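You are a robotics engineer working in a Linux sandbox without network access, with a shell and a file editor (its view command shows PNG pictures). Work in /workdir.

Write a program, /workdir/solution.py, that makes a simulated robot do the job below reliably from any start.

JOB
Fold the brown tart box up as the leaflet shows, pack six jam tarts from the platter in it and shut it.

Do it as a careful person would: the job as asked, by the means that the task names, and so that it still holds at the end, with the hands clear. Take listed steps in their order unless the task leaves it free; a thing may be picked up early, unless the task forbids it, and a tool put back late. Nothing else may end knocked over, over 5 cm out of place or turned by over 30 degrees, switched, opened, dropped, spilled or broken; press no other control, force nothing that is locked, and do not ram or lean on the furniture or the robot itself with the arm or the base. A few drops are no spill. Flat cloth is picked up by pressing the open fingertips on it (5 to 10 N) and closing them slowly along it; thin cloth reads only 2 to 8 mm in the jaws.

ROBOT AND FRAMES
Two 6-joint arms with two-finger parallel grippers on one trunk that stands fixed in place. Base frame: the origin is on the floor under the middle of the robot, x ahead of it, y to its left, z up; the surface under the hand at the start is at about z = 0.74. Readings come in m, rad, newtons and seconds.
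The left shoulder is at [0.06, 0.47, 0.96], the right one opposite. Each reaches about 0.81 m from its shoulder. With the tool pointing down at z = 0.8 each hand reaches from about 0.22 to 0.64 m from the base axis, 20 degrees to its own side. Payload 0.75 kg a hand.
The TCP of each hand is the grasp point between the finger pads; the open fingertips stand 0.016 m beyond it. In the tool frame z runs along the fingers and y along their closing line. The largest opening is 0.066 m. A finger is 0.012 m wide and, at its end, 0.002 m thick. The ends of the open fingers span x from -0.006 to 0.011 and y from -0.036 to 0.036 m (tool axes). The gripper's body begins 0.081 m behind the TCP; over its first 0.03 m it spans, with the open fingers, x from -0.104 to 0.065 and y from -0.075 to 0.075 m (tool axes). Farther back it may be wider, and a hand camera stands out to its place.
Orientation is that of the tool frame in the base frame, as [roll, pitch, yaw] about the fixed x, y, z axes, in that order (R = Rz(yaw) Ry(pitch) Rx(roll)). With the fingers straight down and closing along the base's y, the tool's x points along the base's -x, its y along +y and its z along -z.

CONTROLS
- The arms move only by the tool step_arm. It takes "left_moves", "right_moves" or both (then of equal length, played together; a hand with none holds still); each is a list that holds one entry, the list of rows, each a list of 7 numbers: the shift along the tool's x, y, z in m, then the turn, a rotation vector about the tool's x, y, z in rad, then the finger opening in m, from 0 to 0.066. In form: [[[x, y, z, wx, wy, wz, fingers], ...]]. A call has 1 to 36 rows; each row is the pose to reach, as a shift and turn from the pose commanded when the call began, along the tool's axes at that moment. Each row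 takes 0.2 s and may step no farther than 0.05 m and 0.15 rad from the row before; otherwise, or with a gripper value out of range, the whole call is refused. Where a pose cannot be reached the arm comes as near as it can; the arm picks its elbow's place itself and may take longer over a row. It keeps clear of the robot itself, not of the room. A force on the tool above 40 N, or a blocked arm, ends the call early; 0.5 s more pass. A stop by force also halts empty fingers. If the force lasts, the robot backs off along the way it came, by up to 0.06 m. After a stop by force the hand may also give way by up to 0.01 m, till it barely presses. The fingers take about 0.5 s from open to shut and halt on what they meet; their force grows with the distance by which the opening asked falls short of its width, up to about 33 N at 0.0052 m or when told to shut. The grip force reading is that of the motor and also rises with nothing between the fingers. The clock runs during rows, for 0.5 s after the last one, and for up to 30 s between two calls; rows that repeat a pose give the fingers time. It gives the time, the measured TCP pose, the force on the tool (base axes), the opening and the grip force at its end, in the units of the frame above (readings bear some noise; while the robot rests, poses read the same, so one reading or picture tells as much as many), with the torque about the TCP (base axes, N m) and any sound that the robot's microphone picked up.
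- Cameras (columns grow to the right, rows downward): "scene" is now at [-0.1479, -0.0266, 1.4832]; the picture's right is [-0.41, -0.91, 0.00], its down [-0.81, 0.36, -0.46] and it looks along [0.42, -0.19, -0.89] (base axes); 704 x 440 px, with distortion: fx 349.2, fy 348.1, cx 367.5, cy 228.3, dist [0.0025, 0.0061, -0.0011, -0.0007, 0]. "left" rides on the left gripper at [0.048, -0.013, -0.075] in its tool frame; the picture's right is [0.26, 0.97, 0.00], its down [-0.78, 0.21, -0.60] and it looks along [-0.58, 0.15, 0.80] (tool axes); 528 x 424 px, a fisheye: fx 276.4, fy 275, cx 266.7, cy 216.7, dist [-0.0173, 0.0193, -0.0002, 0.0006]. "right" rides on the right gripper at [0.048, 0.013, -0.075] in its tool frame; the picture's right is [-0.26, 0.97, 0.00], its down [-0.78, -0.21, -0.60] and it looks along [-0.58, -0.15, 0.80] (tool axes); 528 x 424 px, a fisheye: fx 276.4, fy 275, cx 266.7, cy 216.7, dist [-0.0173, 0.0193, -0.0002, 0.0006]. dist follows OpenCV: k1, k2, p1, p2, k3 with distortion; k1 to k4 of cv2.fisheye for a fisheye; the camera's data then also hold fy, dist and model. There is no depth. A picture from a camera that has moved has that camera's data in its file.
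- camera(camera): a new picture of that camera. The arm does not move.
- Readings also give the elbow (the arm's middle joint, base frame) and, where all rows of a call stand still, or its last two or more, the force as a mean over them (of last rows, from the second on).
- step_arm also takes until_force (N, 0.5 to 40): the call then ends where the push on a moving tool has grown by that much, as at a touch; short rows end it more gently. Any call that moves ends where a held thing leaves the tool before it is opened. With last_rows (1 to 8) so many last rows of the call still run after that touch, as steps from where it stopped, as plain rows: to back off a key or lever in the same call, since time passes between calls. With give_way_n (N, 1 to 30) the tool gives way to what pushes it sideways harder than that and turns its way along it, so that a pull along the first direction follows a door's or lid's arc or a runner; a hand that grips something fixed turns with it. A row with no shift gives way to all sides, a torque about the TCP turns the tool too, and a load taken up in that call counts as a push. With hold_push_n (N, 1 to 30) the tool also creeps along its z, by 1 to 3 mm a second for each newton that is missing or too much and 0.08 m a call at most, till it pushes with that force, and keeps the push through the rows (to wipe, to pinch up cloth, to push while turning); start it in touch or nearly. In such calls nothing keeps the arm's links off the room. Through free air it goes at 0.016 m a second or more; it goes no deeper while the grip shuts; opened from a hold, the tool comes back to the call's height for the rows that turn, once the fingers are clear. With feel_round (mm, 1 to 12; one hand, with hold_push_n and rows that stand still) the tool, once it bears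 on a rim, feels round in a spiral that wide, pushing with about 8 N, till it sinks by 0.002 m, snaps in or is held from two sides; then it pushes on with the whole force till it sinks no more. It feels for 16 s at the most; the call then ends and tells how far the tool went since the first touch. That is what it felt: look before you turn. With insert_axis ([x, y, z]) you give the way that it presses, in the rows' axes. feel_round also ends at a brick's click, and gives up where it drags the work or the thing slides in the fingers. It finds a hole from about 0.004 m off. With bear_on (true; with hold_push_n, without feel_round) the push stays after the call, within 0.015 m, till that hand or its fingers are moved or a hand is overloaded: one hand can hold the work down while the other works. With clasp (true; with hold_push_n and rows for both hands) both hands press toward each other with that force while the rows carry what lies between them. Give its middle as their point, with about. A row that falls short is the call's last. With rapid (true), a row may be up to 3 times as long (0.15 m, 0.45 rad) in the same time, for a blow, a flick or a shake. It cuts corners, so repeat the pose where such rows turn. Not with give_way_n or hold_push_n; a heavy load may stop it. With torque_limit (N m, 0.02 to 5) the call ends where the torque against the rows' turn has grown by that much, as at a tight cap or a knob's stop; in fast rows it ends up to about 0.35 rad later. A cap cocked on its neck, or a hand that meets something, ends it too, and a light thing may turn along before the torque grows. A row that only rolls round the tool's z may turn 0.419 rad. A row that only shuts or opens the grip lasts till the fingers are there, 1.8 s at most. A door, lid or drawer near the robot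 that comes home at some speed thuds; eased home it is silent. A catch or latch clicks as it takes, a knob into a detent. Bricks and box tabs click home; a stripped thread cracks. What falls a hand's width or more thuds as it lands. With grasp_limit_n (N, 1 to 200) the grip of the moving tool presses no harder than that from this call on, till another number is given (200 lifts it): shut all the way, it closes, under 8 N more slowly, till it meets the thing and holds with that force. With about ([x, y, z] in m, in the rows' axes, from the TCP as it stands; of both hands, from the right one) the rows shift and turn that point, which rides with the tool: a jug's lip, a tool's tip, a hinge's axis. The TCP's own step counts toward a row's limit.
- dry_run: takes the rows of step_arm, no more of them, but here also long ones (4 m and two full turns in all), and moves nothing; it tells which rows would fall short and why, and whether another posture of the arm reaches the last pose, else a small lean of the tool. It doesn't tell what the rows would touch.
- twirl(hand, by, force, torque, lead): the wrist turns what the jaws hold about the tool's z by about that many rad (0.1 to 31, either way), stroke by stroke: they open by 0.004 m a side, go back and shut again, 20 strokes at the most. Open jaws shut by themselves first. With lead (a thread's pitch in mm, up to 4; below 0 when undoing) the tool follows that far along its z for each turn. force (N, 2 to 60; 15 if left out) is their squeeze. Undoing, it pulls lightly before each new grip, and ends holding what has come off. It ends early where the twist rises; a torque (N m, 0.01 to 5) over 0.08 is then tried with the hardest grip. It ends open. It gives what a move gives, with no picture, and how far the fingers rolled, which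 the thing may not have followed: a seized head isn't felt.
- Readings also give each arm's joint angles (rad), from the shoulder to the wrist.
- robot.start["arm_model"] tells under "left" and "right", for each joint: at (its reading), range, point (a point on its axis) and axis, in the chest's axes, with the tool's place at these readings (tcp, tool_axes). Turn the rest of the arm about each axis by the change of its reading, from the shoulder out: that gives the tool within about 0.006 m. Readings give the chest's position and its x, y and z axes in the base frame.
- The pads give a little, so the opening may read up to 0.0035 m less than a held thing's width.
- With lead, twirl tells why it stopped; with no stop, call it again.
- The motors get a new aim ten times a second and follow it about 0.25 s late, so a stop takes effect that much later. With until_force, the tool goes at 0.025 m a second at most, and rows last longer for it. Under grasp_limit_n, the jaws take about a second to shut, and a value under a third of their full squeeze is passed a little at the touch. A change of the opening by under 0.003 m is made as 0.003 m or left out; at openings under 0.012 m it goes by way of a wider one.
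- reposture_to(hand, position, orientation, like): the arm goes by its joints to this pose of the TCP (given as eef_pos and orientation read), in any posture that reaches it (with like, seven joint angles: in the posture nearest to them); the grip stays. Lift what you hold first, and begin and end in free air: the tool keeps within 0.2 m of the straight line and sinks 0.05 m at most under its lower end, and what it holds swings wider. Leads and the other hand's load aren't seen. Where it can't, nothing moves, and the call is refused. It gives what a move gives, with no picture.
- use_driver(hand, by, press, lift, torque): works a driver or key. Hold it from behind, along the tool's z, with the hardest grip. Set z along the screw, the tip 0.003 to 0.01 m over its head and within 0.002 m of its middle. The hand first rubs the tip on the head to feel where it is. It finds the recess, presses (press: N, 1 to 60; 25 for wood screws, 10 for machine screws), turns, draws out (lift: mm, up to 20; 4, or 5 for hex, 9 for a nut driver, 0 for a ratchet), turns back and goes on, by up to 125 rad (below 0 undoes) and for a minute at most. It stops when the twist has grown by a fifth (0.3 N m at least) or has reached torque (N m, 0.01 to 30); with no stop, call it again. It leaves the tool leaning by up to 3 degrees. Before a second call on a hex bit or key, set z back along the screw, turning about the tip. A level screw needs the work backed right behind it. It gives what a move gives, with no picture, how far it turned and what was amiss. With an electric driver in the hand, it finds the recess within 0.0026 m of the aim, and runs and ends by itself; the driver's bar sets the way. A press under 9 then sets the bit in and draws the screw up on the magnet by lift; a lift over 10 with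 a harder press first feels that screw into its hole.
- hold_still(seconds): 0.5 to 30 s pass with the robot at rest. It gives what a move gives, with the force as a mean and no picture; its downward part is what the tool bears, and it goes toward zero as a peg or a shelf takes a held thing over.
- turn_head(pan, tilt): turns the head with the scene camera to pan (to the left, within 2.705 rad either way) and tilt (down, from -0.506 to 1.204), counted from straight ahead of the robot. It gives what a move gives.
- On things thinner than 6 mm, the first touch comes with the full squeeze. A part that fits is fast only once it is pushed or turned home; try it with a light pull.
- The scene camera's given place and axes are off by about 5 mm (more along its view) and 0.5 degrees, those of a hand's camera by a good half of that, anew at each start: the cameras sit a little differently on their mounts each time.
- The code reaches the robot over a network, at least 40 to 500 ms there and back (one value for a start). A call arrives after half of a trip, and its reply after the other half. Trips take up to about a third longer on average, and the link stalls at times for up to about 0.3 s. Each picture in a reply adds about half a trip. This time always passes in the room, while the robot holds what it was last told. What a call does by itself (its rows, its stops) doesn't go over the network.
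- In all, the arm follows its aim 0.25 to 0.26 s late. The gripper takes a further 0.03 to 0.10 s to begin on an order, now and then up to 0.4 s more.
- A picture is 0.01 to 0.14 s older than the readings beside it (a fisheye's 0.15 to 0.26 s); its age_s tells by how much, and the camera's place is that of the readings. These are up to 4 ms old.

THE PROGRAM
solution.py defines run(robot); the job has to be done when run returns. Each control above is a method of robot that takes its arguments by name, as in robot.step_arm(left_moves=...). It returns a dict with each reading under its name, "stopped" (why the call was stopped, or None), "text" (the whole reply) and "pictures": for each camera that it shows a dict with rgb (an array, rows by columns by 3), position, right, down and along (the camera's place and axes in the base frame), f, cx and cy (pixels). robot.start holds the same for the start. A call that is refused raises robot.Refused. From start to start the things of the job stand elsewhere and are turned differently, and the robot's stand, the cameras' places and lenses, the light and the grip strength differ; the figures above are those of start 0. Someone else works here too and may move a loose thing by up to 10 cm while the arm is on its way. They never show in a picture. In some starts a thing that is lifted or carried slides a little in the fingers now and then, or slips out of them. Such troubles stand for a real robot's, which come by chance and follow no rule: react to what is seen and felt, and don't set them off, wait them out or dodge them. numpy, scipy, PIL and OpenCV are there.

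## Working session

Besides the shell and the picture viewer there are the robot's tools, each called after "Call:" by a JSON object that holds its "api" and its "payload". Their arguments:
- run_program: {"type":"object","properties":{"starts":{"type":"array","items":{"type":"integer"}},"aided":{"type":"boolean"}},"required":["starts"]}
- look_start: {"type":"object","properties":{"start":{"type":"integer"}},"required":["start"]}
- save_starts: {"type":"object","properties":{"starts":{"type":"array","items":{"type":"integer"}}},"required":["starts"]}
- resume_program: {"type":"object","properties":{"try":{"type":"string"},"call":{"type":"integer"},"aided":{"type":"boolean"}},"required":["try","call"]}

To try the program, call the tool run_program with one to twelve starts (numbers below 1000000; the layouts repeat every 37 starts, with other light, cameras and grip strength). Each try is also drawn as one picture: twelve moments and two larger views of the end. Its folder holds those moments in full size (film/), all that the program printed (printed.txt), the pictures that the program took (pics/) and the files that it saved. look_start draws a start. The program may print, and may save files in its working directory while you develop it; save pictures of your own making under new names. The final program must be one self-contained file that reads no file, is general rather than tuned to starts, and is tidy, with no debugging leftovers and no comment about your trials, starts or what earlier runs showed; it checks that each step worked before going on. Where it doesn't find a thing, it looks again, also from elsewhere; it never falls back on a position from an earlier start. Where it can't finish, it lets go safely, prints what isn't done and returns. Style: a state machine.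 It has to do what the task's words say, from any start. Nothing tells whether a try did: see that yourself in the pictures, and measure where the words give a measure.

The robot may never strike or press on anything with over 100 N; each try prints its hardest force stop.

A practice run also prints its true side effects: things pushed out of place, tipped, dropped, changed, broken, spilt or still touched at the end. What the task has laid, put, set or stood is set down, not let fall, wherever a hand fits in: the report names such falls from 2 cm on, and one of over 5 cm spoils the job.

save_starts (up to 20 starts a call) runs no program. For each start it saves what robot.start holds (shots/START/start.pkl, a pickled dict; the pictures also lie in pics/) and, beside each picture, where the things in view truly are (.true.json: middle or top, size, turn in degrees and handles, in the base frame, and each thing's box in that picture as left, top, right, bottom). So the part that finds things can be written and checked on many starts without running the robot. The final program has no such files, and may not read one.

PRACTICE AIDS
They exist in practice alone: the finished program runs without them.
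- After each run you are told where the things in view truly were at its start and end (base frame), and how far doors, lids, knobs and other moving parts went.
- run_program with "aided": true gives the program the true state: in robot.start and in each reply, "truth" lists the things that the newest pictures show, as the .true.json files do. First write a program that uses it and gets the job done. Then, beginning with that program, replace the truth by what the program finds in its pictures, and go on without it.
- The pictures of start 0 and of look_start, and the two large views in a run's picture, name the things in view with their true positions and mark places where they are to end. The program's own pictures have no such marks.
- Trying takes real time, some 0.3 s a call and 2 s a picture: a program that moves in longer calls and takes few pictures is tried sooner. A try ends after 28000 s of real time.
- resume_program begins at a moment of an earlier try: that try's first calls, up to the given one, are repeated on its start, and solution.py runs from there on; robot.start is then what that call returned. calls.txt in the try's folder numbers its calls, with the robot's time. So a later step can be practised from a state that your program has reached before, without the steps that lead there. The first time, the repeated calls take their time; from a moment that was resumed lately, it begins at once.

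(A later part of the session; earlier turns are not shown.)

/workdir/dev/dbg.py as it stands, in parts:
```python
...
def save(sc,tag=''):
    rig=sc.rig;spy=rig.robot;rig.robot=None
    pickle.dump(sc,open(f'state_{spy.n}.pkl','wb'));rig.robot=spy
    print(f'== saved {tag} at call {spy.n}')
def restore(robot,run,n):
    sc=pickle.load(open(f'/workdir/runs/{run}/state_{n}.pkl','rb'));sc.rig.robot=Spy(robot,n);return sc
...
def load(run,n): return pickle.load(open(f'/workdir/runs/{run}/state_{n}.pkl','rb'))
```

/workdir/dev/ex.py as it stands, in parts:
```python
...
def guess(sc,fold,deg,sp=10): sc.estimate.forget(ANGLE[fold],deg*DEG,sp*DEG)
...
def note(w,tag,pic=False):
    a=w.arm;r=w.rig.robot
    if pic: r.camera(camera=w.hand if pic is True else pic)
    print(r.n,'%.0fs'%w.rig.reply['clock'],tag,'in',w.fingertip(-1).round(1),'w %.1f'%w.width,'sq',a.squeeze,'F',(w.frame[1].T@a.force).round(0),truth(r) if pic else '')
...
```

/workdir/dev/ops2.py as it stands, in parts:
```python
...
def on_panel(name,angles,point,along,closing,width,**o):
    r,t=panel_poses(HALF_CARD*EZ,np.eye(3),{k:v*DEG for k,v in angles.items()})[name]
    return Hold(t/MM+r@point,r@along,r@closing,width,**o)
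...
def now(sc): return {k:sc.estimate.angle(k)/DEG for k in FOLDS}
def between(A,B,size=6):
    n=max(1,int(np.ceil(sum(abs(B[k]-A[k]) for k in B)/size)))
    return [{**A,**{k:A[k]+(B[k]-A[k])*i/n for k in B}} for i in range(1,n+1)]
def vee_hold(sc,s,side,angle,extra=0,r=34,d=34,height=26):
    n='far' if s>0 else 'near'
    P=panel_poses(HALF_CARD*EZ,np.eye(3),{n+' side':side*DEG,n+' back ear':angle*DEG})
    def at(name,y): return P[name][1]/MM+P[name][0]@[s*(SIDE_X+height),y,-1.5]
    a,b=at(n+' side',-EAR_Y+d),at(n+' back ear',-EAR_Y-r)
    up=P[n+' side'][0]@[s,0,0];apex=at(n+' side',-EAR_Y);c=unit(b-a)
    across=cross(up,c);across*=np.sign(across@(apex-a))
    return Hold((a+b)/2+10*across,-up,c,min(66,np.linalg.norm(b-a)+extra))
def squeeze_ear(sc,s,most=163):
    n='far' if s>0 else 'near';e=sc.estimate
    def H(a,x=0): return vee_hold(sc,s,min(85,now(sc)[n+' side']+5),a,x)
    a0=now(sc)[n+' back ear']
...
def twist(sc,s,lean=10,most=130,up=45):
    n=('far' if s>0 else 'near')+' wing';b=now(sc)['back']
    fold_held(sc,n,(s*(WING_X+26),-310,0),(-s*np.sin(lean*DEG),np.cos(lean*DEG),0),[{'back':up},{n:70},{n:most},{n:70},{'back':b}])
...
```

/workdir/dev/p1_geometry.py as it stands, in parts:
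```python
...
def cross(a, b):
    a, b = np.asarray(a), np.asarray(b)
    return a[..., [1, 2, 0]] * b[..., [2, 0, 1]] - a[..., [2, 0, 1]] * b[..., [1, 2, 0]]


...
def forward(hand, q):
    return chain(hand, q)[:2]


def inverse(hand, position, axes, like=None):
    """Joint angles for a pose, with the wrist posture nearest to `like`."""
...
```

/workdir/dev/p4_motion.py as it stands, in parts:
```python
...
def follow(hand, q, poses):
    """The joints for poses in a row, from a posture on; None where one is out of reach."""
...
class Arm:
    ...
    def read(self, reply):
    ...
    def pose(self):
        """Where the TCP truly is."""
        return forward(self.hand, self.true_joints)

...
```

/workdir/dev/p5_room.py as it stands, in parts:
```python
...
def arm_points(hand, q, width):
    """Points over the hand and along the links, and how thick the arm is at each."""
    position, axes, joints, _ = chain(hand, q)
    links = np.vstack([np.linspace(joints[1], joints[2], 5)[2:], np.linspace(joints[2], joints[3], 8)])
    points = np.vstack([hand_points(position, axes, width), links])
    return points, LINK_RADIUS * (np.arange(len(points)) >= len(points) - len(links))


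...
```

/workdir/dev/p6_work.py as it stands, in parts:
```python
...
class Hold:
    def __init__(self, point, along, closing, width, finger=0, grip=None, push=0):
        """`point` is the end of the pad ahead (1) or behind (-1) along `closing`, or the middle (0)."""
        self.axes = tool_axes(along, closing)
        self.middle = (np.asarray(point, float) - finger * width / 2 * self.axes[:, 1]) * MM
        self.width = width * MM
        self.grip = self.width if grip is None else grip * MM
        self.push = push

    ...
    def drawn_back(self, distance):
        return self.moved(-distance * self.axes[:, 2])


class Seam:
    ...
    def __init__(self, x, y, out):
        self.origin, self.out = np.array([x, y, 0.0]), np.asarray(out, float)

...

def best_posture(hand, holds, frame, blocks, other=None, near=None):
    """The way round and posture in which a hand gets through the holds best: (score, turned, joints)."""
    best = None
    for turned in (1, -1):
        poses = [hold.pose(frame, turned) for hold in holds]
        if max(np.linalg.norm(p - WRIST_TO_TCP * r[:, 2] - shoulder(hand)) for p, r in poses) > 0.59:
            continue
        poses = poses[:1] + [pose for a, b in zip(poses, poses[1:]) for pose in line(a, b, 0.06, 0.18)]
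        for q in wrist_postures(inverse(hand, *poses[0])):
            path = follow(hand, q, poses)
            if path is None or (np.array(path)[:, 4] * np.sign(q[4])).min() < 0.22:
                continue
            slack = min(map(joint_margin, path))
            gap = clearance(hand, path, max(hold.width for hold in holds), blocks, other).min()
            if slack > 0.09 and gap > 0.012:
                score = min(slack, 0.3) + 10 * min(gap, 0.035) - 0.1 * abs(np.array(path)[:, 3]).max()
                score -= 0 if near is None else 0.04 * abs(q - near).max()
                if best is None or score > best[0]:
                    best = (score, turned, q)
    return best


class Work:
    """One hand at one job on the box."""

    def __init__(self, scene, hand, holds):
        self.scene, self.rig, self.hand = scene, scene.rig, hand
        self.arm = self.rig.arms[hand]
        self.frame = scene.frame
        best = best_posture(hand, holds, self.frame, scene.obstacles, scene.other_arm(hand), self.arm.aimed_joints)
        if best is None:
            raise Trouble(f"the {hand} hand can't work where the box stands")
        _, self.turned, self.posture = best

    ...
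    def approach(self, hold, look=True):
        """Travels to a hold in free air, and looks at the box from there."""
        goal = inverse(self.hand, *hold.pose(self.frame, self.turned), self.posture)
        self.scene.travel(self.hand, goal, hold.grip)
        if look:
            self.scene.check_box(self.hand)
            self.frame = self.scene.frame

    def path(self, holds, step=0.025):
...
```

View /workdir/runs/086_start3/film.png

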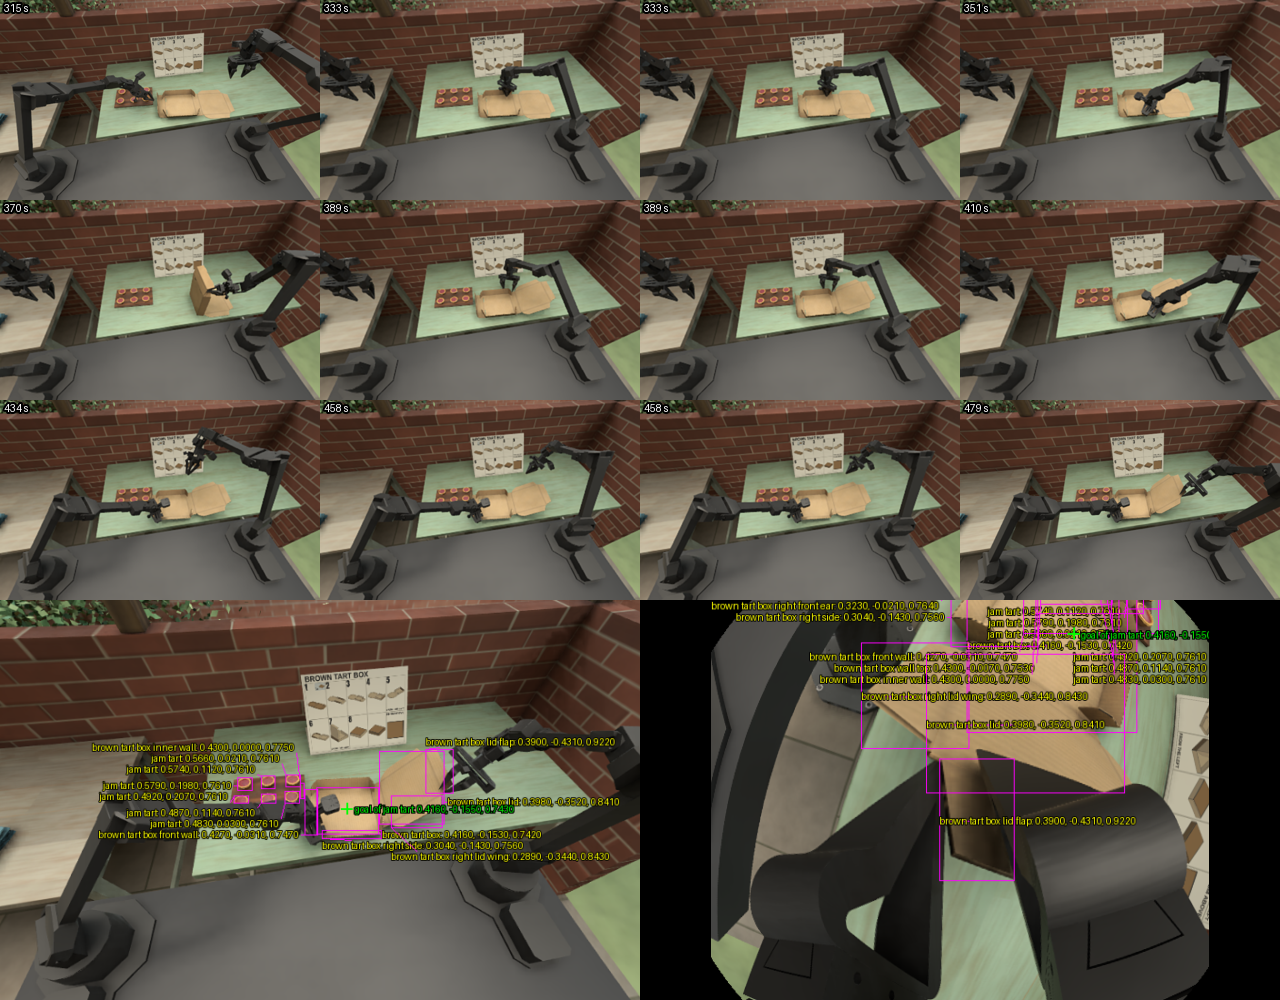

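```bash
cd /workdir && tail -5 runs/086_start3/calls.txt | cut -c1-400; cat dev/p3_vision.py
```

```text
299 473.8 s step_arm
300 474.0 s camera
301 475.8 s step_arm
302 476.0 s camera
303 479.4 s step_arm
# ---------------------------------------------------------------- pictures

class Picture:
    """One picture with its lens, and the maps that edges are looked for in."""

    def __init__(self, camera, data, joints=None, tool=None):
        self.camera, self.joints = camera, joints
        self.rgb = np.asarray(data["rgb"])
        self.focal = np.array([data["f"], data["fy"]])
        self.centre = np.array([data["cx"], data["cy"]])
        self.dist = np.asarray(data["dist"], float)
        self.fisheye = data["model"] == "fisheye"
        self.eye = np.asarray(data["position"], float)
        u, _, vt = np.linalg.svd(np.column_stack([data["right"], data["down"], data["along"]]))
        self.axes = u @ vt
        if tool is None:
            self.mount = (self.eye, self.axes)
        else:
            self.mount = (tool[1].T @ (self.eye - tool[0]), tool[1].T @ self.axes)
        smooth = cv2.GaussianBlur(self.rgb.astype(np.float32), (0, 0), 0.7) + 6
        self.light = np.log(smooth[..., :2].mean(2))
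        self.warmth = np.log(smooth[..., 0] / smooth[..., 1])
        dark = (smooth.max(2) < 0.42 * np.percentile(smooth.max(2), 85)).astype(np.uint8)
        dark = cv2.morphologyEx(dark, cv2.MORPH_OPEN, np.ones((5, 5), np.uint8))
        self.clear = 1.0 - cv2.dilate(dark, np.ones((5, 5), np.uint8))

    def project(self, points):
        c = (np.asarray(points, float) - self.eye) @ self.axes
        d = self.dist
        if self.fisheye:
            r = np.hypot(c[..., 0], c[..., 1]) + 1e-12
            angle = np.minimum(np.arctan2(r, c[..., 2]), 1.6)
            a2 = angle ** 2
            xy = c[..., :2] * (angle * (1 + a2 * (d[0] + a2 * (d[1] + a2 * (d[2] + a2 * d[3])))) / r)[..., None]
        else:
            x, y = np.moveaxis(c[..., :2] / np.maximum(c[..., 2:], 1e-3), -1, 0)
            r2 = x * x + y * y
            k = 1 + r2 * (d[0] + r2 * (d[1] + r2 * d[4]))
            xy = np.stack([x * k + 2 * d[2] * x * y + d[3] * (r2 + 2 * x * x),
                           y * k + d[2] * (r2 + 2 * y * y) + 2 * d[3] * x * y], -1)
        return xy * self.focal + self.centre

    def rays(self, pixels):
        matrix = np.array([[self.focal[0], 0, self.centre[0]], [0, self.focal[1], self.centre[1]], [0, 0, 1]])
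        undistort = cv2.fisheye.undistortPoints if self.fisheye else cv2.undistortPoints
        flat = undistort(np.asarray(pixels, float).reshape(-1, 1, 2), matrix, self.dist).reshape(-1, 2)
        return unit(np.c_[flat, np.ones(len(flat))] @ self.axes.T)

    def plan_view(self, layer, xs, ys, z):
        """A map of the picture as seen from straight above; rows follow xs, columns ys."""
        grid = np.stack([*np.meshgrid(xs, ys, indexing="ij"), np.full((len(xs), len(ys)), z)], -1)
        pixels = self.project(grid).astype(np.float32)
        return cv2.remap(layer, pixels[..., 0], pixels[..., 1], cv2.INTER_LINEAR)


def read_map(layer, pixels):
    return map_coordinates(layer, [pixels[..., 1], pixels[..., 0]], order=1, cval=0.0)


def find_flat_blank(picture):
    """Place and turn of the flat blank, by matching its outline; and how well it matches."""
    step = 4 * MM
    xs, ys = np.arange(-0.1, 1.1, step), np.arange(-1.1, 0.8, step)
    seen = picture.plan_view(picture.clear.astype(np.float32), xs, ys, TABLE_Z) > 0.99
    warmth = picture.plan_view(picture.warmth, xs, ys, TABLE_Z)
    light = picture.plan_view(picture.light, xs, ys, TABLE_Z)
    bench = seen & ((xs > 0.25) & (xs < 0.65))[:, None] & (abs(ys + 0.15) < 0.55)
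    table_warmth = np.percentile(warmth[bench], 25)
    table = seen & (warmth < table_warmth + 0.12)
    card = seen & (abs(warmth - table_warmth - 0.32) < 0.17) & (light > np.median(light[table & bench]) - 0.25)
    evidence = (card.astype(np.float32) - table)
    best, size = (-np.inf, None, None), 104
    for yaw in np.arange(-180, 180, 3) * DEG:
        shape = np.zeros((2 * size + 1, 2 * size + 1), np.uint8)
        for panel in PANELS.values():
            corners = (panel.outline @ rot_z(yaw)[:2, :2].T / step + size)[:, ::-1]
            cv2.fillPoly(shape, [np.round(corners * 8).astype(np.int32)], 1, shift=3)
        pattern = 2.0 * shape - cv2.dilate(shape, np.ones((11, 11), np.uint8))
        score = cv2.filter2D(evidence, -1, (pattern / abs(pattern).sum()).astype(np.float32),
                             borderType=cv2.BORDER_CONSTANT)
        i, j = np.unravel_index(score.argmax(), score.shape)
        if score[i, j] > best[0]:
            best = (float(score[i, j]), np.array([xs[i], ys[j]]), yaw)
    return best


# ---------------------------------------------------------------- the estimate

SCENE = slice(0, 6)
OFFSETS = {"left": slice(6, 12), "right": slice(20, 26)}
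FLEX = {"left": slice(12, 14), "right": slice(26, 28)}
MOUNT = {"left": slice(14, 20), "right": slice(28, 34)}
BOX = slice(34, 40)
ANGLE = {name: 40 + i for i, name in enumerate(FOLDS)}
STATES = 40 + len(FOLDS)
# The outline of a finger's end as the hand's camera sees it: tool x and z, in the plane of its pad.
FINGER_BESIDE_CAMERA = np.array([(19.2, -11.5), (9.3, 16.2), (-1.0, 16.3), (-2.4, 2.8)]) * MM
FINGER_ACROSS = np.array([(14.6, -1.3), (9.3, 16.2), (-1.0, 16.3), (-3.7, 4.1)]) * MM


class Estimate:
    """A Kalman filter over the cameras' and joints' errors, the box's pose and its folds."""

    def __init__(self):
        self.x = np.zeros(STATES)
        spread = np.full(STATES, 1e-4)
        spread[SCENE] = [6 * MM] * 3 + [0.6 * DEG] * 3
        for hand in HANDS:
            spread[OFFSETS[hand]] = np.array([1.5, 1, 1, 4, 2, 2]) * DEG
            spread[FLEX[hand]] = 0.05 * DEG
            self.x[FLEX[hand]] = np.array([0.01, -0.12]) * DEG
            spread[MOUNT[hand]] = [2.5 * MM] * 3 + [0.3 * DEG] * 3
        self.cov = np.diag(spread ** 2)
        self.x[BOX][2] = TABLE_Z + HALF_CARD

    # -- the arms and cameras

    def joint_error(self, hand, q):
        error = self.x[OFFSETS[hand]].copy()
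        error[1:3] += self.x[FLEX[hand]] * gravity_torque(hand, q)[1:3]
        return error

    def true_joints(self, hand, reading):
        return reading + self.joint_error(hand, reading)

    def reading_for(self, hand, q):
        return q - self.joint_error(hand, q - self.x[OFFSETS[hand]])

    def place_camera(self, picture, jitter=np.zeros(6)):
        """Sets the picture's true pose; returns how its shift and turn follow the states."""
        follow = np.zeros((6, STATES))
        eye, axes = picture.mount
        if picture.camera == "scene":
            eye, axes = eye + self.x[SCENE][:3], rot(self.x[SCENE][3:]) @ axes
            follow[:, SCENE] = np.eye(6)
        else:
            hand = picture.camera
            tcp, tool, points, joint_axes = chain(hand, self.true_joints(hand, picture.joints))
            mount = self.x[MOUNT[hand]]
            eye, axes = tcp + tool @ (eye + mount[:3]), tool @ rot(mount[3:]) @ axes
            jacobian = np.r_[cross(joint_axes, eye - points).T, joint_axes.T]
            follow[:, OFFSETS[hand]] = jacobian
            follow[:, FLEX[hand]] = (jacobian * gravity_torque(hand, picture.joints))[:, 1:3]
            follow[:, MOUNT[hand]] = np.kron(np.eye(2), tool)
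        picture.eye, picture.axes = eye + jitter[:3], rot(jitter[3:]) @ axes
        return follow

    def fit_fingers(self, picture, width):
        """Learns how a hand's camera sits from where it sees the fingertips."""
        hand, mount = picture.camera, MOUNT[picture.camera]
        found = 0
        for side, outline in ((-SIDE[hand], FINGER_BESIDE_CAMERA), (SIDE[hand], FINGER_ACROSS)):
            corners = np.insert(outline, 1, side * width / 2, axis=1)

            def seen(error):
                picture.eye, picture.axes = picture.mount[0] + error[:3], rot(error[3:]) @ picture.mount[1]
                return picture.project(corners)

            pixels = seen(self.x[mount])
            along = np.linspace(0.1, 0.9, 9)[:, None]
            points = np.concatenate([a + (b - a) * along for a, b in zip(pixels, pixels[1:])])
            normals = np.repeat(unit(np.diff(pixels, axis=0))[:, ::-1] * [1, -1], len(along), axis=0)
            normals *= np.sign(((points - (pixels[0] + pixels[3]) / 2) * normals).sum(1))[:, None]
            shift, score = np.zeros(2), 0
            for reach, step, layer, most in ((28, 1, picture.light, 0.7), (1.5, 0.15, np.exp(picture.light), 255)):
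                grid = shift + np.array(list(itertools.product(np.arange(-reach, reach + step / 2, step), repeat=2)))
                spots = points + grid[:, None]
                scores = np.clip(read_map(layer, spots + step ** 0.2 * 1.4 * normals)
                                 - read_map(layer, spots - step ** 0.2 * 1.4 * normals), 0, most).mean(1)
                shift, score = grid[scores.argmax()], score or scores.max()
            if score < 0.55:
                continue
            jacobian = np.zeros((2, STATES))
            jacobian[:, mount] = np.column_stack([(seen(self.x[mount] + 1e-5 * e) - pixels)[1:3].mean(0) / 1e-5
                                                  for e in np.eye(6)])
            gain = self.cov @ jacobian.T @ np.linalg.inv(jacobian @ self.cov @ jacobian.T + 0.7 ** 2 * np.eye(2))
            self.x += gain @ shift
            self.cov -= gain @ jacobian @ self.cov
            found += 1
        self.place_camera(picture)
        return found

    # -- the box

    @property
    def origin(self):
        return self.x[BOX][:3].copy()

    @property
    def yaw(self):
        return self.x[BOX][5]

    @property
    def axes(self):
        return rot([*self.x[BOX][3:5], 0]) @ rot_z(self.yaw)

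    def angle(self, fold):
        return self.x[ANGLE[fold]]

    def poses(self, **angles):
        return panel_poses(self.origin, self.axes, {name: self.angle(name) for name in FOLDS})

    def forget(self, index, value, spread):
        self.x[index] = value
        self.cov[index, :] = self.cov[:, index] = 0
        self.cov[index, index] = spread ** 2

    def put_box(self, xy, yaw, spread, turn_spread):
        for k, value, s in ((0, xy[0], spread), (1, xy[1], spread), (5, yaw, turn_spread)):
            self.forget(BOX.start + k, value, s)

    def loosen_box(self, shift, turn):
        for k, s in ((0, shift), (1, shift), (5, turn)):
            self.cov[BOX.start + k, BOX.start + k] += s * s

    # -- fitting the model to a picture

    def visible_edges(self, picture):
        """The model's cut-edge points that the picture should show."""
        poses = self.poses()
        turn = np.array([poses[name][0] for name in NAMES])[EDGE_PANEL]
        shift = np.array([poses[name][1] for name in NAMES])[EDGE_PANEL]
        points = np.einsum("nij,nj->ni", turn, EDGE_POINT) + shift
        outward = np.einsum("nij,nj->ni", turn, EDGE_NORMAL)
        face = turn[:, :, 2] * np.sign(((picture.eye - points) * turn[:, :, 2]).sum(1))[:, None]
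        points = points + face * HALF_CARD
        distance = np.linalg.norm(points - picture.eye, axis=1)
        pixels = picture.project(points)
        normal = unit(picture.project(points + cross(outward, face) * MM) - pixels)[:, ::-1] * [1, -1]
        scale = ((picture.project(points + outward * MM) - pixels) * normal).sum(1)
        normal *= np.sign(scale)[:, None]
        rim = ((picture.project(points - 2 * face * HALF_CARD) - pixels) * normal).sum(1)
        seen = (read_map(picture.clear, pixels) > 0.99) & (abs(scale) > 0.15 * picture.focal[0] * MM / distance)
        seen &= first_hit(poses, picture.eye, unit(points - picture.eye))[0] > distance - 2 * MM
        index = np.flatnonzero(seen)
        beyond = picture.rays(pixels[index] + normal[index] * (np.maximum(rim[index], 0) + 3)[:, None]) \
            if len(index) else np.zeros((0, 3))
        behind = first_hit(poses, picture.eye, beyond)[1]
        return dict(index=index, points=points[index], pixels=pixels[index], normal=normal[index],
                    rim=rim[index], behind=behind, distance=distance[index])

    def edge_jacobian(self, picture, edges, follow):
        """How far each edge point moves along its normal, in pixels, per state and per jitter."""
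        points, poses = edges["points"], self.poses()
        base = picture.project(points)
        slope = np.stack([((picture.project(points + 1e-5 * e) - base) * edges["normal"]).sum(1) / 1e-5
                          for e in np.eye(3)], 1)
        by_camera = -np.c_[slope, cross(points - picture.eye, slope)]
        jacobian = by_camera @ follow
        jacobian[:, BOX] = np.c_[slope, cross(points - self.origin, slope)]
        for i, name in enumerate(NAMES):
            rows = EDGE_PANEL[edges["index"]] == i
            while name != "floor":
                (r, t), panel = poses[name], PANELS[name]
                jacobian[rows, ANGLE[name]] = cross(points[rows] - t - r @ panel.pivot, slope[rows]) @ r @ panel.axis
                name = panel.parent
        return np.c_[jacobian, by_camera]

    @staticmethod
    def edge_strength(picture, edges, offsets):
        """How much the picture looks like each edge point, at offsets along its normal."""
        normal = edges["normal"][:, None]
        pixels = edges["pixels"][:, None] + normal * offsets[..., None]

        def drop(layer, before, after):
            return read_map(layer, pixels - before * normal) - read_map(layer, pixels + after * normal)

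        rim = np.clip(edges["rim"], 0, 12)[:, None, None]
        cooler = drop(picture.warmth, 1.2, 1.2 + rim)
        darker = drop(picture.light, 1.0, 1.0)
        over_table = np.where(edges["rim"][:, None] > 1.2, np.minimum(cooler, 0.8 * darker), cooler) / 0.2
        over_card = np.where(edges["rim"][:, None] > 0.8, darker, abs(darker)) / 0.3
        strength = np.where(edges["behind"][:, None] < 0, over_table, over_card)
        clear = np.minimum(read_map(picture.clear, pixels - 2 * normal), read_map(picture.clear, pixels + 2 * normal))
        return np.maximum(strength, 0) * (clear > 0.99)

    def fit(self, picture, least=0.5, rounds=8):
        """Updates the estimate from a picture that shows at least that share of the model's edges."""
        jitter_spread = np.array([0.5 * MM] * 3 + [0.15 * DEG] * 3) * (0.3 if picture.camera == "scene" else 1)
        prior_x = np.r_[self.x, np.zeros(6)]
        prior = np.zeros((STATES + 6, STATES + 6))
        prior[:STATES, :STATES], prior[STATES:, STATES:] = self.cov, np.diag(jitter_spread ** 2)
        prior_information = np.linalg.inv(prior)
        x, cov, share = prior_x.copy(), prior, 0.0
        for k in range(rounds):
            follow = self.place_camera(picture, x[STATES:])
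            edges = self.visible_edges(picture)
            if len(edges["index"]) < 12:
                break
            jacobian = self.edge_jacobian(picture, edges, follow)
            expected = np.sqrt(((jacobian @ prior) * jacobian).sum(1))
            window = np.clip(np.minimum(2.5 * expected, 60) * 0.55 ** k, 2.5, None)
            offsets = np.linspace(-1, 1, int(np.clip(4 * window.max(), 21, 161)))[None] * window[:, None]
            strength = self.edge_strength(picture, edges, offsets)
            best = (np.minimum(strength, 0.8) + 0.2 * strength - 0.3 * (offsets / window[:, None]) ** 2).argmax(1)
            rows = np.arange(len(best))
            found = (strength[rows, best] > 0.3) & (best > 0) & (best < offsets.shape[1] - 1)
            miss = offsets[rows, best]
            numbers = EDGE_NUMBER[edges["index"]]
            noise = np.hypot(0.3, 0.3 * MM * picture.focal[0] / edges["distance"])
            weight = found / noise ** 2 / np.maximum(1, np.bincount(numbers, found)[numbers] / 4)
            step = np.zeros(len(x))
            for _ in range(4):
                robust = weight / (1 + ((miss - jacobian @ step) / (0.35 * window)) ** 2) ** 2
                information = prior_information + jacobian.T @ (jacobian * robust[:, None])
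                step = np.linalg.solve(information, jacobian.T @ (robust * miss) + prior_information @ (prior_x - x))
            x, cov = x + step, np.linalg.inv(information)
            self.x = x[:STATES].copy()
            picture.matched = found & (abs(miss - jacobian @ step) < 1.5)
            picture.edges, share = edges, picture.matched.mean()
        if share < least:
            x, cov = prior_x, prior
        self.x = x[:STATES].copy()
        self.cov = (cov[:STATES, :STATES] + cov[:STATES, :STATES].T) / 2
        self.place_camera(picture, x[STATES:])
        return share
```

```bash
cd /workdir && ls runs/086_start3/film; cat > /tmp/t.py <<'E'
import sys;sys.path.insert(0,'/workdir/dev')
from ops2 import *
sc=load('086_start3',293);s=-1;n='near wing';lean=10
point=(s*(WING_X+26),-310,0);along=(-s*np.sin(lean*DEG),np.cos(lean*DEG),0)
def G(A,width=3,grip=0): return on_panel(n,A,np.array(point,float),np.array(along,float),EZ,width,grip=grip)
A=now(sc);op=G(A,28,28);out=[]
for k in [{'back':45},{n:70},{n:130}]: out.append(between(A,k));A=out[-1][-1]
H=[op]+[G(B) for leg in out for B in leg]
b=best_posture('right',H[::3],sc.frame,sc.obstacles,None,sc.rig.arms['right'].aimed_joints)
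for q in follow('right',b[2],[h.pose(sc.frame,b[1]) for h in H]): print(q/DEG, forward('right',q)[0])
E
python /tmp/t.py
```

```text
00_315s.png
01_333s.png
02_333s.png
03_351s.png
04_370s.png
05_389s.png
06_389s.png
07_410s.png
08_434s.png
09_458s.png
10_458s.png
11_479s.png
[-39.66  24.58 133.68  51.19  76.77 -76.2 ] [ 0.31 -0.48  0.84]
[-37.22  17.41 136.39  51.1   74.4  -72.46] [ 0.31 -0.47  0.86]
[-34.19  10.27 138.63  50.72  72.07 -67.86] [ 0.3  -0.46  0.87]
[-30.47   3.3  140.32  49.92  69.71 -62.3 ] [ 0.3  -0.45  0.89]
[-25.96  -3.32 141.43  48.51  67.24 -55.69] [ 0.3  -0.43  0.9 ]
[-25.04  -4.4  141.51  48.02  66.64 -48.42] [ 0.3  -0.43  0.9 ]
[-24.05  -5.36 141.45  47.42  66.11 -41.04] [ 0.3  -0.43  0.9 ]
[-23.    -6.18 141.25  46.73  65.65 -33.57] [ 0.3  -0.43  0.91]
[-21.91  -6.84 140.92  45.96  65.28 -26.05] [ 0.3  -0.43  0.91]
[-20.81  -7.35 140.47  45.11  65.   -18.5 ] [ 0.31 -0.43  0.91]
[-19.71  -7.68 139.89  44.2   64.82 -10.95] [ 0.31 -0.42  0.91]
[-18.63  -7.85 139.2   43.26  64.75  -3.44] [ 0.31 -0.42  0.91]
[-17.59  -7.84 138.41  42.3   64.8    4.01] [ 0.31 -0.42  0.91]
[-16.61  -7.67 137.53  41.34  64.96  11.36] [ 0.31 -0.42  0.91]
[-15.7   -7.34 136.58  40.41  65.24  18.6 ] [ 0.31 -0.42  0.92]
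[-14.88  -6.87 135.55  39.51  65.63  25.7 ] [ 0.32 -0.42  0.92]
[-14.14  -6.26 134.48  38.66  66.13  32.66] [ 0.32 -0.42  0.92]
[-13.48  -5.51 133.33  37.87  66.74  39.65] [ 0.32 -0.42  0.92]
[-12.93  -4.65 132.15  37.15  67.44  46.47] [ 0.32 -0.42  0.92]
[-12.49  -3.7  130.95  36.52  68.21  53.11] [ 0.33 -0.42  0.92]
[-12.15  -2.67 129.75  35.98  69.06  59.59] [ 0.33 -0.42  0.92]
[-11.91  -1.57 128.56  35.53  69.95  65.89] [ 0.33 -0.42  0.92]
[-11.78  -0.42 127.39  35.18  70.88  72.04] [ 0.33 -0.42  0.92]
[-11.74   0.76 126.25  34.92  71.83  78.04] [ 0.34 -0.42  0.92]
[-11.79   1.97 125.15  34.75  72.79  83.91] [ 0.34 -0.42  0.92]
[-11.92   3.18 124.11  34.66  73.75  89.64] [ 0.34 -0.42  0.92]
[-12.14   4.39 123.13  34.66  74.69  95.25] [ 0.34 -0.42  0.91]
```

```bash
cd /workdir && python -c "
import cv2
a=cv2.imread('runs/086_start3/film/11_479s.png');print(a.shape)
h,w=a.shape[:2]
cv2.imwrite('/tmp/m.png',cv2.resize(a[int(.2*h):int(.8*h),int(.45*w):],None,fx=2.2,fy=2.2,interpolation=cv2.INTER_CUBIC))"
```

```text
(400, 640, 3)
```

View /tmp/m.png

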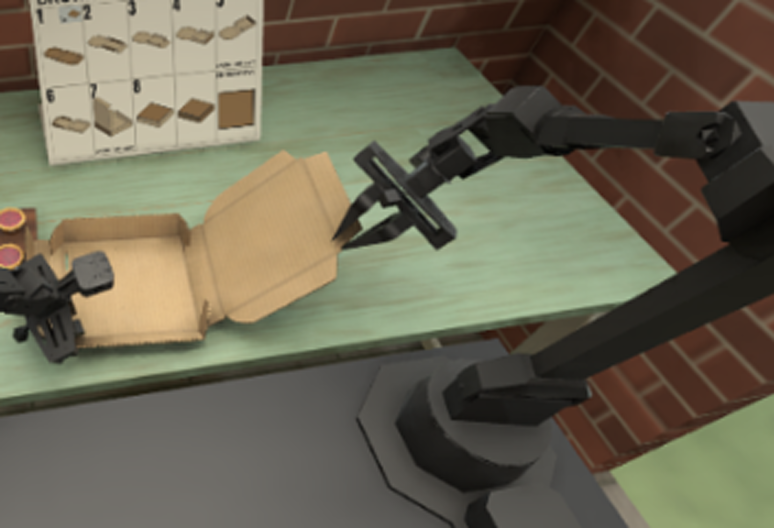

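```bash
cd /workdir && cat >> dev/ops2.py <<'E'
def lean_pin(x,y,z,az,lean,push=0,width=30):
    d=np.array([-np.sin(az*DEG),np.cos(az*DEG),0])
    return Hold((x,y,z),-(np.cos(lean*DEG)*EZ+np.sin(lean*DEG)*d),cross(d,EZ),width,push=push)
def left_pin(sc,x=-30,y=70,az=15,lean=30,z=3.5):
    H=lambda zz,p=0: lean_pin(x,y,zz,az,lean,p)
    L=Work(sc,'left',[H(z).drawn_back(80),H(z)])
    L.approach(H(z).drawn_back(80),look=False);L.do([H(z+12),H(z+2)]+[H(z,PIN)]*3,rest=1);note(L,'pin')
    return L,H
def left_unpin(L,H,z=3.5): L.do([H(z,PIN/2),H(z+5),H(z).drawn_back(90)],rest=1)
E
cat > solution.py <<'E'
import sys;sys.path.insert(0,'/workdir/dev')
from ops2 import *
def run(robot):
    sc=restore(robot,'085_start3',242);r=sc.rig.robot;e=sc.estimate
    guess(sc,'far side',65,3);guess(sc,'near side',73,3)
    L,H=left_pin(sc)
    for s in (1,-1): squeeze_ear(sc,s)
    save(sc)
    twist(sc,1);save(sc)
    twist(sc,-1);save(sc)
E
```

```text
(no output)
```

Call:
{"api": "resume_program", "payload": {"try": "085_start3", "call": 242, "aided": true}}

```text
start 3: the program crashed; ended at 409 s after 16 calls; force stops 0; side effects: tart box is still touched; picture: runs/087_start3/film.png
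truly, at the start (base frame, m): brown tart box middle [0.439, -0.214, 0.742], turned 173.0 degrees; jam tart middle [0.573, 0.11, 0.761], turned 18.0 degrees; brown tart box inside top [0.438, -0.215, 0.743], turned 173.0 degrees; jam tart middle [0.577, 0.196, 0.761], turned 42.0 degrees; jam tart middle [0.566, 0.018, 0.761], turned 32.0 degrees; jam tart middle [0.491, 0.204, 0.761], turned 78.0 degrees; jam tart middle [0.486, 0.11, 0.761], turned 1.0 degrees; jam tart middle [0.483, 0.027, 0.761], turned 43.0 degrees; brown tart box front wall middle [0.454, -0.091, 0.742], turned to -0.1 degrees (shut 90.0, open 0.0); brown tart box right front ear middle [0.338, -0.074, 0.742], turned to 0.0 degrees (shut 90.0, open 0.0); brown tart box wall top middle [0.458, -0.067, 0.742], turned to -0.0 degrees (shut 90.0, open 0.0); brown tart box right side middle [0.321, -0.198, 0.742], turned to 0.0 degrees (shut 90.0, open 0.0); brown tart box inner wall middle [0.461, -0.042, 0.742], turned to -0.0 degrees (shut 90.0, open 0.0); brown tart box left front ear middle [0.572, -0.104, 0.742], turned to 0.0 degrees (shut 90.0, open 0.0); brown tart box left side middle [0.556, -0.229, 0.742], turned to 0.0 degrees (shut 90.0, open 0.0); platter middle [0.529, 0.111, 0.745], turned -3.0 degrees
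truly, at the end (base frame, m): brown tart box middle [0.409, -0.189, 0.741], turned 177.0 degrees; jam tart middle [0.574, 0.112, 0.761], turned 18.0 degrees; brown tart box inside top [0.409, -0.191, 0.743], turned 177.0 degrees; jam tart middle [0.579, 0.198, 0.761], turned 41.0 degrees; jam tart middle [0.566, 0.021, 0.761], turned 31.0 degrees; jam tart middle [0.492, 0.207, 0.761], turned 77.0 degrees; jam tart middle [0.487, 0.114, 0.761], turned 1.0 degrees; jam tart middle [0.483, 0.03, 0.761], turned 43.0 degrees; brown tart box right front ear middle [0.336, -0.075, 0.769], turned to 64.4 degrees (shut 90.0, open 0.0); brown tart box front wall middle [0.416, -0.067, 0.746], turned to 12.6 degrees (shut 90.0, open 0.0); brown tart box left back ear middle [0.485, -0.293, 0.77], turned to 88.4 degrees (shut 90.0, open 0.0); brown tart box wall top middle [0.417, -0.042, 0.752], turned to 1.0 degrees (shut 90.0, open 0.0); brown tart box inner wall middle [0.418, -0.036, 0.773], turned to 67.6 degrees (shut 90.0, open 0.0); brown tart box right side middle [0.307, -0.184, 0.762], turned to 73.2 degrees (shut 90.0, open 0.0); brown tart box left side middle [0.514, -0.195, 0.762], turned to 68.6 degrees (shut 90.0, open 0.0); brown tart box left front ear middle [0.496, -0.085, 0.771], turned to 66.9 degrees (shut 90.0, open 0.0)
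truly, parts that move: brown tart box front wall turns from 90 (shut) to 0 (open) degrees: -0.1 at the start, -0.1 to 13.6 on the way, 12.6 at the end; brown tart box right front ear turns from 90 (shut) to 0 (open) degrees: 0 at the start, 0 to 67.1 on the way, 64.4 at the end; brown tart box wall top turns from 90 (shut) to 0 (open) degrees: -0 at the start, -0 to 1 on the way, 1 at the end; brown tart box right side turns from 90 (shut) to 0 (open) degrees: 0 at the start, 0 to 73.3 on the way, 73.2 at the end; brown tart box inner wall turns from 90 (shut) to 0 (open) degrees: -0 at the start, -0 to 68.2 on the way, 67.6 at the end; brown tart box left front ear turns from 90 (shut) to 0 (open) degrees: 0 at the start, 0 to 66.9 on the way, 66.9 at the end; brown tart box left side turns from 90 (shut) to 0 (open) degrees: 0 at the start, 0 to 68.6 on the way, 68.6 at the end; brown tart box lid flap turns from 90 (shut) to 0 (open) degrees: 0 at the start, 0 to 0 on the way, 0 at the end
244 389s pin in [-45.2  65.4   8.9] w 30.0 sq 0.1 F [-4.  4. 23.] 
   look 246 0.74 [ 414.2  -187.54] -3.3 {'front': 16.1, 'top': 3.0, 'inner': 63.6, 'back': 27.0, 'lid': -0.6, 'far side': 65.7, 'far front ear': 66.8, 'far back ear': 77.8, 'near side': 71.5, 'near front ear': 65.5, 'near back ear': 76.5} | near front ear=64.4 front=12.6 far back ear=79.7 top=1.0 inner=67.6 near side=73.2 far side=65.1 far front ear=66.9 box=[0.409, -0.189] -3.0 tilt 0
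252 398s in in [117.9 -66.5  22.1] w 66.0 sq 0.1 F [ 5.  3. -1.] far back ear=79.7 near front ear=64.4 front=12.6 top=1.0 inner=67.6 far side=65.1 near side=73.2 back=27.2 box=[0.409, -0.189] -3.0 tilt 0
254 402s 115 in [111.7 -74.3  25.2] w 36.0 sq 0.6 F [-3. -1.  1.] far back ear=110.0 near front ear=64.4 front=12.6 top=1.0 inner=67.6 far side=68.1 near side=73.2 back=27.2 box=[0.409, -0.189] -3.0 tilt 0
256 405s most in [108.5 -75.1  25.1] w 13.0 sq 0.6 F [-5. -3.  1.] far back ear=161.3 near front ear=64.4 front=12.6 top=1.0 far side=68.6 inner=67.6 near side=73.2 back=27.2 box=[0.409, -0.189] -3.0 tilt 0
   look 258 0.76 [ 413.63 -187.54] -3.2 {'front': 16.1, 'top': 3.1, 'inner': 63.6, 'back': 26.9, 'lid': -0.5, 'far side': 66.1, 'far front ear': 66.8, 'far back ear': 88.1, 'near side': 70.8, 'near front ear': 65.5, 'near back ear': 76.5} | near front ear=64.4 front=12.6 far back ear=88.4 top=1.0 inner=67.6 near side=73.2 far side=68.6 far front ear=66.9 box=[0.409, -0.189] -3.0 tilt 0
Traceback (most recent call last):
  File "solution.py", line 7, in run
    for s in (1,-1): squeeze_ear(sc,s)
                     ~~~~~~~~~~~^^^^^^
  File "/workdir/dev/ops2.py", line 116, in squeeze_ear
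    w=Work(sc,'right',[H(a0,12).drawn_back(55),H(a0,12),H(120),H(most)])
  File "/workdir/dev/p6_work.py", line 103, in __init__
    raise Trouble(f"the {hand} hand can't work where the box stands")
lib.Trouble: the right hand can't work where the box stands
```

```bash
cd /workdir && cat > /tmp/t.py <<'E'
import sys;sys.path.insert(0,'/workdir/dev')
from ops2 import *
sc=load('085_start3',242)
H=lambda zz,p=0: lean_pin(-30,70,zz,15,30,p)
b=best_posture('left',[H(3.5)],sc.frame,sc.obstacles);print(b)
other=arm_points('left',b[2],.03)
for side in (76,85):
  def V(a,x=0): return vee_hold(sc,-1,side,a,x)
  why('right',[V(76,12).drawn_back(55),V(76,12),V(120),V(163)],sc.frame,sc.obstacles,other)
E
python /tmp/t.py
```

```text
(np.float64(0.4810573691409048), -1, array([1.  , 1.06, 0.95, 0.29, 0.66, 2.6 ]))
right 1 reach 0.289 q4 0.40..0.59 margin [ 2.22  0.96  0.72  2.57  1.6  -0.21] gaps [  5.49 232.19] other 76
right 1 reach 0.289 q4 -0.59..-0.40 margin [2.22 0.96 0.72 0.25 1.24 2.43] gaps [  5.49 232.19] other 76
right -1 reach 0.297 q4 0.42..0.60 margin [2.2  0.95 0.75 2.59 1.59 2.46] gaps [ 23.41 198.83] other 34
right -1 reach 0.297 q4 -0.60..-0.42 margin [ 2.2   0.95  0.75  0.25  1.23 -0.21] gaps [ 23.41 198.83] other 34
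right 1 reach 0.315 q4 0.53..0.71 margin [ 2.31  0.93  0.82  2.93  1.48 -0.62] gaps [ 26.58 223.39] other 69
right 1 reach 0.315 q4 -0.71..-0.53 margin [2.31 0.93 0.82 0.   1.12 2.52] gaps [ 26.58 223.39] other 69
right -1 reach 0.322 q4 0.54..0.73 margin [2.3  0.91 0.85 2.93 1.46 2.54] gaps [ 40.47 186.21] other 22
right -1 reach 0.322 q4 -0.73..-0.54 margin [ 2.3   0.91  0.85 -0.    1.1  -0.61] gaps [ 40.47 186.21] other 22
```

```bash
cd /workdir && sed -i "s/min(85,now(sc)\[n+' side'\]+5)/min(85,now(sc)[n+' side']+11)/" dev/ops2.py && cat > solution.py <<'E'
import sys;sys.path.insert(0,'/workdir/dev')
from ops2 import *
def run(robot):
    sc=restore(robot,'085_start3',242);r=sc.rig.robot;e=sc.estimate
    guess(sc,'far side',65,3);guess(sc,'near side',73,3)
    L,H=left_pin(sc,y=80,az=5,lean=35)
    for s in (1,-1): squeeze_ear(sc,s)
    save(sc)
    twist(sc,1);save(sc)
    twist(sc,-1);save(sc)
E
cat > /tmp/t.py <<'E'
import sys;sys.path.insert(0,'/workdir/dev')
from ops2 import *
sc=load('085_start3',242)
H=lambda zz,p=0: lean_pin(-30,80,zz,5,35,p)
b=best_posture('left',[H(3.5).drawn_back(80),H(3.5)],sc.frame,sc.obstacles,None,sc.rig.arms['left'].aimed_joints);print(b)
q=inverse('left',*H(3.5).pose(sc.frame,b[1]),b[2])
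other=arm_points('left',q,.03)
for side in (82,):
  def V(a,x=0): return vee_hold(sc,-1,side,a,x)
  why('right',[V(76,12).drawn_back(55),V(76,12),V(120),V(163)],sc.frame,sc.obstacles,other)
E
python /tmp/t.py
```

```text
(np.float64(0.38934373407506906), 1, array([ 0.91,  0.79,  1.28,  0.59,  0.65, -1.03]))
right 1 reach 0.306 q4 0.48..0.67 margin [ 2.28  0.94  0.78  2.83  1.52 -0.51] gaps [ 18.87 226.29] other 64
right 1 reach 0.306 q4 -0.67..-0.48 margin [2.28 0.94 0.78 0.07 1.16 2.64] gaps [ 18.87 226.29] other 64
right -1 reach 0.313 q4 0.49..0.68 margin [2.27 0.93 0.81 2.84 1.51 2.65] gaps [ 34.17 190.41] other 5
right -1 reach 0.313 q4 -0.68..-0.49 margin [ 2.27  0.93  0.81  0.07  1.15 -0.49] gaps [ 34.17 190.41] other 5
```

```bash
cd /workdir && python - <<'E'
import re
p='dev/p6_work.py';s=open(p).read()
s=s.replace("def best_posture(hand, holds, frame, blocks, other=None, near=None):","def best_posture(hand, holds, frame, blocks, other=None, near=None, ways=(1, -1)):").replace("for turned in (1, -1):","for turned in ways:")
s=s.replace("def __init__(self, scene, hand, holds):","def __init__(self, scene, hand, holds, ways=(1, -1)):").replace("self.arm.aimed_joints)\n        if best is None","self.arm.aimed_joints, ways)\n        if best is None")
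open(p,'w').write(s)
p='dev/ops2.py';s=open(p).read()
s=s.replace("L=Work(sc,'left',[H(z).drawn_back(80),H(z)])","L=Work(sc,'left',[H(z).drawn_back(80),H(z)],(-1,))")
open(p,'w').write(s)
E
sed -i 's/y=80,az=5,lean=35/y=80,az=15,lean=32/' solution.py; sed -i 's/-30,80,zz,5,35/-30,80,zz,15,32/; s/aimed_joints)/aimed_joints,(-1,))/' /tmp/t.py; python /tmp/t.py
```

```text
(np.float64(0.36918643778975035), -1, array([0.96, 0.75, 1.33, 0.39, 0.57, 2.46]))
right 1 reach 0.306 q4 0.48..0.67 margin [ 2.28  0.94  0.78  2.83  1.52 -0.51] gaps [ 18.87 226.29] other 83
right 1 reach 0.306 q4 -0.67..-0.48 margin [2.28 0.94 0.78 0.07 1.16 2.64] gaps [ 18.87 226.29] other 83
right -1 reach 0.313 q4 0.49..0.68 margin [2.27 0.93 0.81 2.84 1.51 2.65] gaps [ 34.17 190.41] other 37
right -1 reach 0.313 q4 -0.68..-0.49 margin [ 2.27  0.93  0.81  0.07  1.15 -0.49] gaps [ 34.17 190.41] other 37
```

Call:
{"api": "resume_program", "payload": {"try": "085_start3", "call": 242, "aided": true}}

```text
start 3: the program ran to its end; ended at 487 s after 71 calls; force stops 1, the hardest at 46 N; side effects: tart box is still touched; picture: runs/088_start3/film.png
truly, at the start (base frame, m): brown tart box middle [0.439, -0.214, 0.742], turned 173.0 degrees; jam tart middle [0.573, 0.11, 0.761], turned 18.0 degrees; brown tart box inside top [0.438, -0.215, 0.743], turned 173.0 degrees; jam tart middle [0.577, 0.196, 0.761], turned 42.0 degrees; jam tart middle [0.566, 0.018, 0.761], turned 32.0 degrees; jam tart middle [0.491, 0.204, 0.761], turned 78.0 degrees; jam tart middle [0.486, 0.11, 0.761], turned 1.0 degrees; jam tart middle [0.483, 0.027, 0.761], turned 43.0 degrees; brown tart box front wall middle [0.454, -0.091, 0.742], turned to -0.1 degrees (shut 90.0, open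 0.0); brown tart box right front ear middle [0.338, -0.074, 0.742], turned to 0.0 degrees (shut 90.0, open 0.0); brown tart box wall top middle [0.458, -0.067, 0.742], turned to -0.0 degrees (shut 90.0, open 0.0); brown tart box right side middle [0.321, -0.198, 0.742], turned to 0.0 degrees (shut 90.0, open 0.0); brown tart box inner wall middle [0.461, -0.042, 0.742], turned to -0.0 degrees (shut 90.0, open 0.0); brown tart box left front ear middle [0.572, -0.104, 0.742], turned to 0.0 degrees (shut 90.0, open 0.0); brown tart box left side middle [0.556, -0.229, 0.742], turned to 0.0 degrees (shut 90.0, open 0.0); platter middle [0.529, 0.111, 0.745], turned -3.0 degrees
truly, at the end (base frame, m): brown tart box middle [0.409, -0.179, 0.741], turned 178.0 degrees; jam tart middle [0.574, 0.112, 0.761], turned 18.0 degrees; brown tart box inside top [0.409, -0.18, 0.743], turned 178.0 degrees; jam tart middle [0.579, 0.198, 0.761], turned 41.0 degrees; jam tart middle [0.566, 0.021, 0.761], turned 31.0 degrees; jam tart middle [0.492, 0.207, 0.761], turned 77.0 degrees; jam tart middle [0.487, 0.114, 0.761], turned 1.0 degrees; jam tart middle [0.483, 0.03, 0.761], turned 43.0 degrees; brown tart box front wall middle [0.413, -0.056, 0.745], turned to 10.4 degrees (shut 90.0, open 0.0); brown tart box right front ear middle [0.324, -0.061, 0.771], turned to 51.8 degrees (shut 90.0, open 0.0); brown tart box wall top middle [0.413, -0.031, 0.75], turned to 1.0 degrees (shut 90.0, open 0.0); brown tart box inner wall middle [0.414, -0.024, 0.771], turned to 68.1 degrees (shut 90.0, open 0.0); brown tart box lid flap middle [0.399, -0.51, 0.847], turned to 0.0 degrees (shut 90.0, open 0.0); brown tart box right side middle [0.302, -0.175, 0.76], turned to 61.1 degrees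 (shut 90.0, open 0.0); brown tart box left front ear middle [0.497, -0.072, 0.772], turned to 66.8 degrees (shut 90.0, open 0.0); brown tart box right lid wing middle [0.293, -0.406, 0.801], turned to 0.6 degrees (shut 90.0, open 0.0)
truly, parts that move: brown tart box front wall turns from 90 (shut) to 0 (open) degrees: -0.1 at the start, -0.1 to 13.6 on the way, 10.4 at the end; brown tart box right front ear turns from 90 (shut) to 0 (open) degrees: 0 at the start, 0 to 67.1 on the way, 51.8 at the end; brown tart box wall top turns from 90 (shut) to 0 (open) degrees: -0 at the start, -0 to 1 on the way, 1 at the end; brown tart box right side turns from 90 (shut) to 0 (open) degrees: 0 at the start, 0 to 74.5 on the way, 61.1 at the end; brown tart box inner wall turns from 90 (shut) to 0 (open) degrees: -0 at the start, -0 to 68.2 on the way, 68.1 at the end; brown tart box left front ear turns from 90 (shut) to 0 (open) degrees: 0 at the start, 0 to 66.9 on the way, 66.8 at the end; brown tart box left side turns from 90 (shut) to 0 (open) degrees: 0 at the start, 0 to 65.1 on the way, 61.4 at the end; brown tart box lid flap turns from 90 (shut) to 0 (open) degrees: 0 at the start, 0 to 0 on the way, 0 at the end
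near front ear': 65.5, 'near back ear': 88.0} | front=10.4 near front ear=51.7 top=1.0 inner=68.1 near side=61.1 far front ear=66.8 far wing=3.4 box=[0.409, -0.179] -2.0 tilt 0
== saved  at call 291
   look 293 0.28 [ 415.53 -195.02] -1.3 {'front': 16.5, 'top': 3.4, 'inner': 62.5, 'back': 26.8, 'lid': -0.4, 'far side': 62.5, 'far front ear': 66.8, 'far back ear': 87.7, 'far wing': 70.0, 'near side': 69.2, 'near front ear': 65.5, 'near back ear': 88.0} | front=10.4 near front ear=51.7 top=1.0 inner=68.1 near side=61.1 far front ear=66.8 near wing=0.6 box=[0.409, -0.179] -2.0 tilt 0
299 468s open in [-118.8 -293.1   81. ] w 28.0 sq 0.0 F [-0. -1.  1.] front=10.4 near front ear=51.7 top=1.0 inner=68.1 near wing=0.6 near side=61.1 far front ear=66.8 box=[0.409, -0.179] -2.0 tilt 0
301 470s grip in [-118.9 -286.7   93.6] w 0.0 sq 25.4 F [ 0. -1.  0.] front=10.4 near front ear=51.8 top=1.0 inner=68.1 near wing=0.6 near side=61.1 far front ear=66.8 box=[0.409, -0.179] -2.0 tilt 0
303 472s {'back': 45} in [-118.  -248.9  149. ] w 0.0 sq 25.7 F [ 2. -2. -2.] front=10.4 near front ear=51.8 top=1.0 inner=68.1 near side=61.1 near wing=0.6 far front ear=66.8 box=[0.409, -0.179] -2.0 tilt 0
305 476s {'near wing': 70} in [-101.1 -231.5  166.1] w 0.0 sq 25.9 F [-2.  1. -0.] front=10.4 near front ear=51.8 top=1.0 inner=68.1 near side=61.1 near wing=0.6 far front ear=66.8 box=[0.409, -0.179] -2.0 tilt 0
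307 479s {'near wing': 130} in [ -75.6 -235.4  163.1] w 0.0 sq 25.7 F [-3.  1.  0.] front=10.4 near front ear=51.8 top=1.0 inner=68.1 near side=61.1 far front ear=66.8 near wing=0.6 box=[0.409, -0.179] -2.0 tilt 0
309 482s {'near wing': 70} in [-101.  -231.8  166.8] w 0.0 sq 26.0 F [ 3. -1. -0.] front=10.4 near front ear=51.8 top=1.0 inner=68.1 near side=61.1 near wing=0.6 far front ear=66.8 box=[0.409, -0.179] -2.0 tilt 0
311 484s {'back': np.float64(26.75890095096679)} in [-101.4 -275.9  117.1] w 0.0 sq 26.1 F [-2.  1.  0.] front=10.4 near front ear=51.8 top=1.0 inner=68.1 near wing=0.6 near side=61.1 far front ear=66.8 box=[0.409, -0.179] -2.0 tilt 0
   look 313 0.55 [ 403.85 -184.09] 1.5 {'front': 16.5, 'top': 3.4, 'inner': 62.5, 'back': 22.7, 'lid': -0.4, 'far side': 62.5, 'far front ear': 66.8, 'far back ear': 87.7, 'far wing': 7.8, 'near side': 68.8, 'near front ear': 65.5, 'near back ear': 111.4, 'near wing': 48.4} | front=10.4 near front ear=51.8 top=1.0 inner=68.1 near side=61.1 far front ear=66.8 near wing=0.6 box=[0.409, -0.179] -2.0 tilt 0
== saved  at call 313
```

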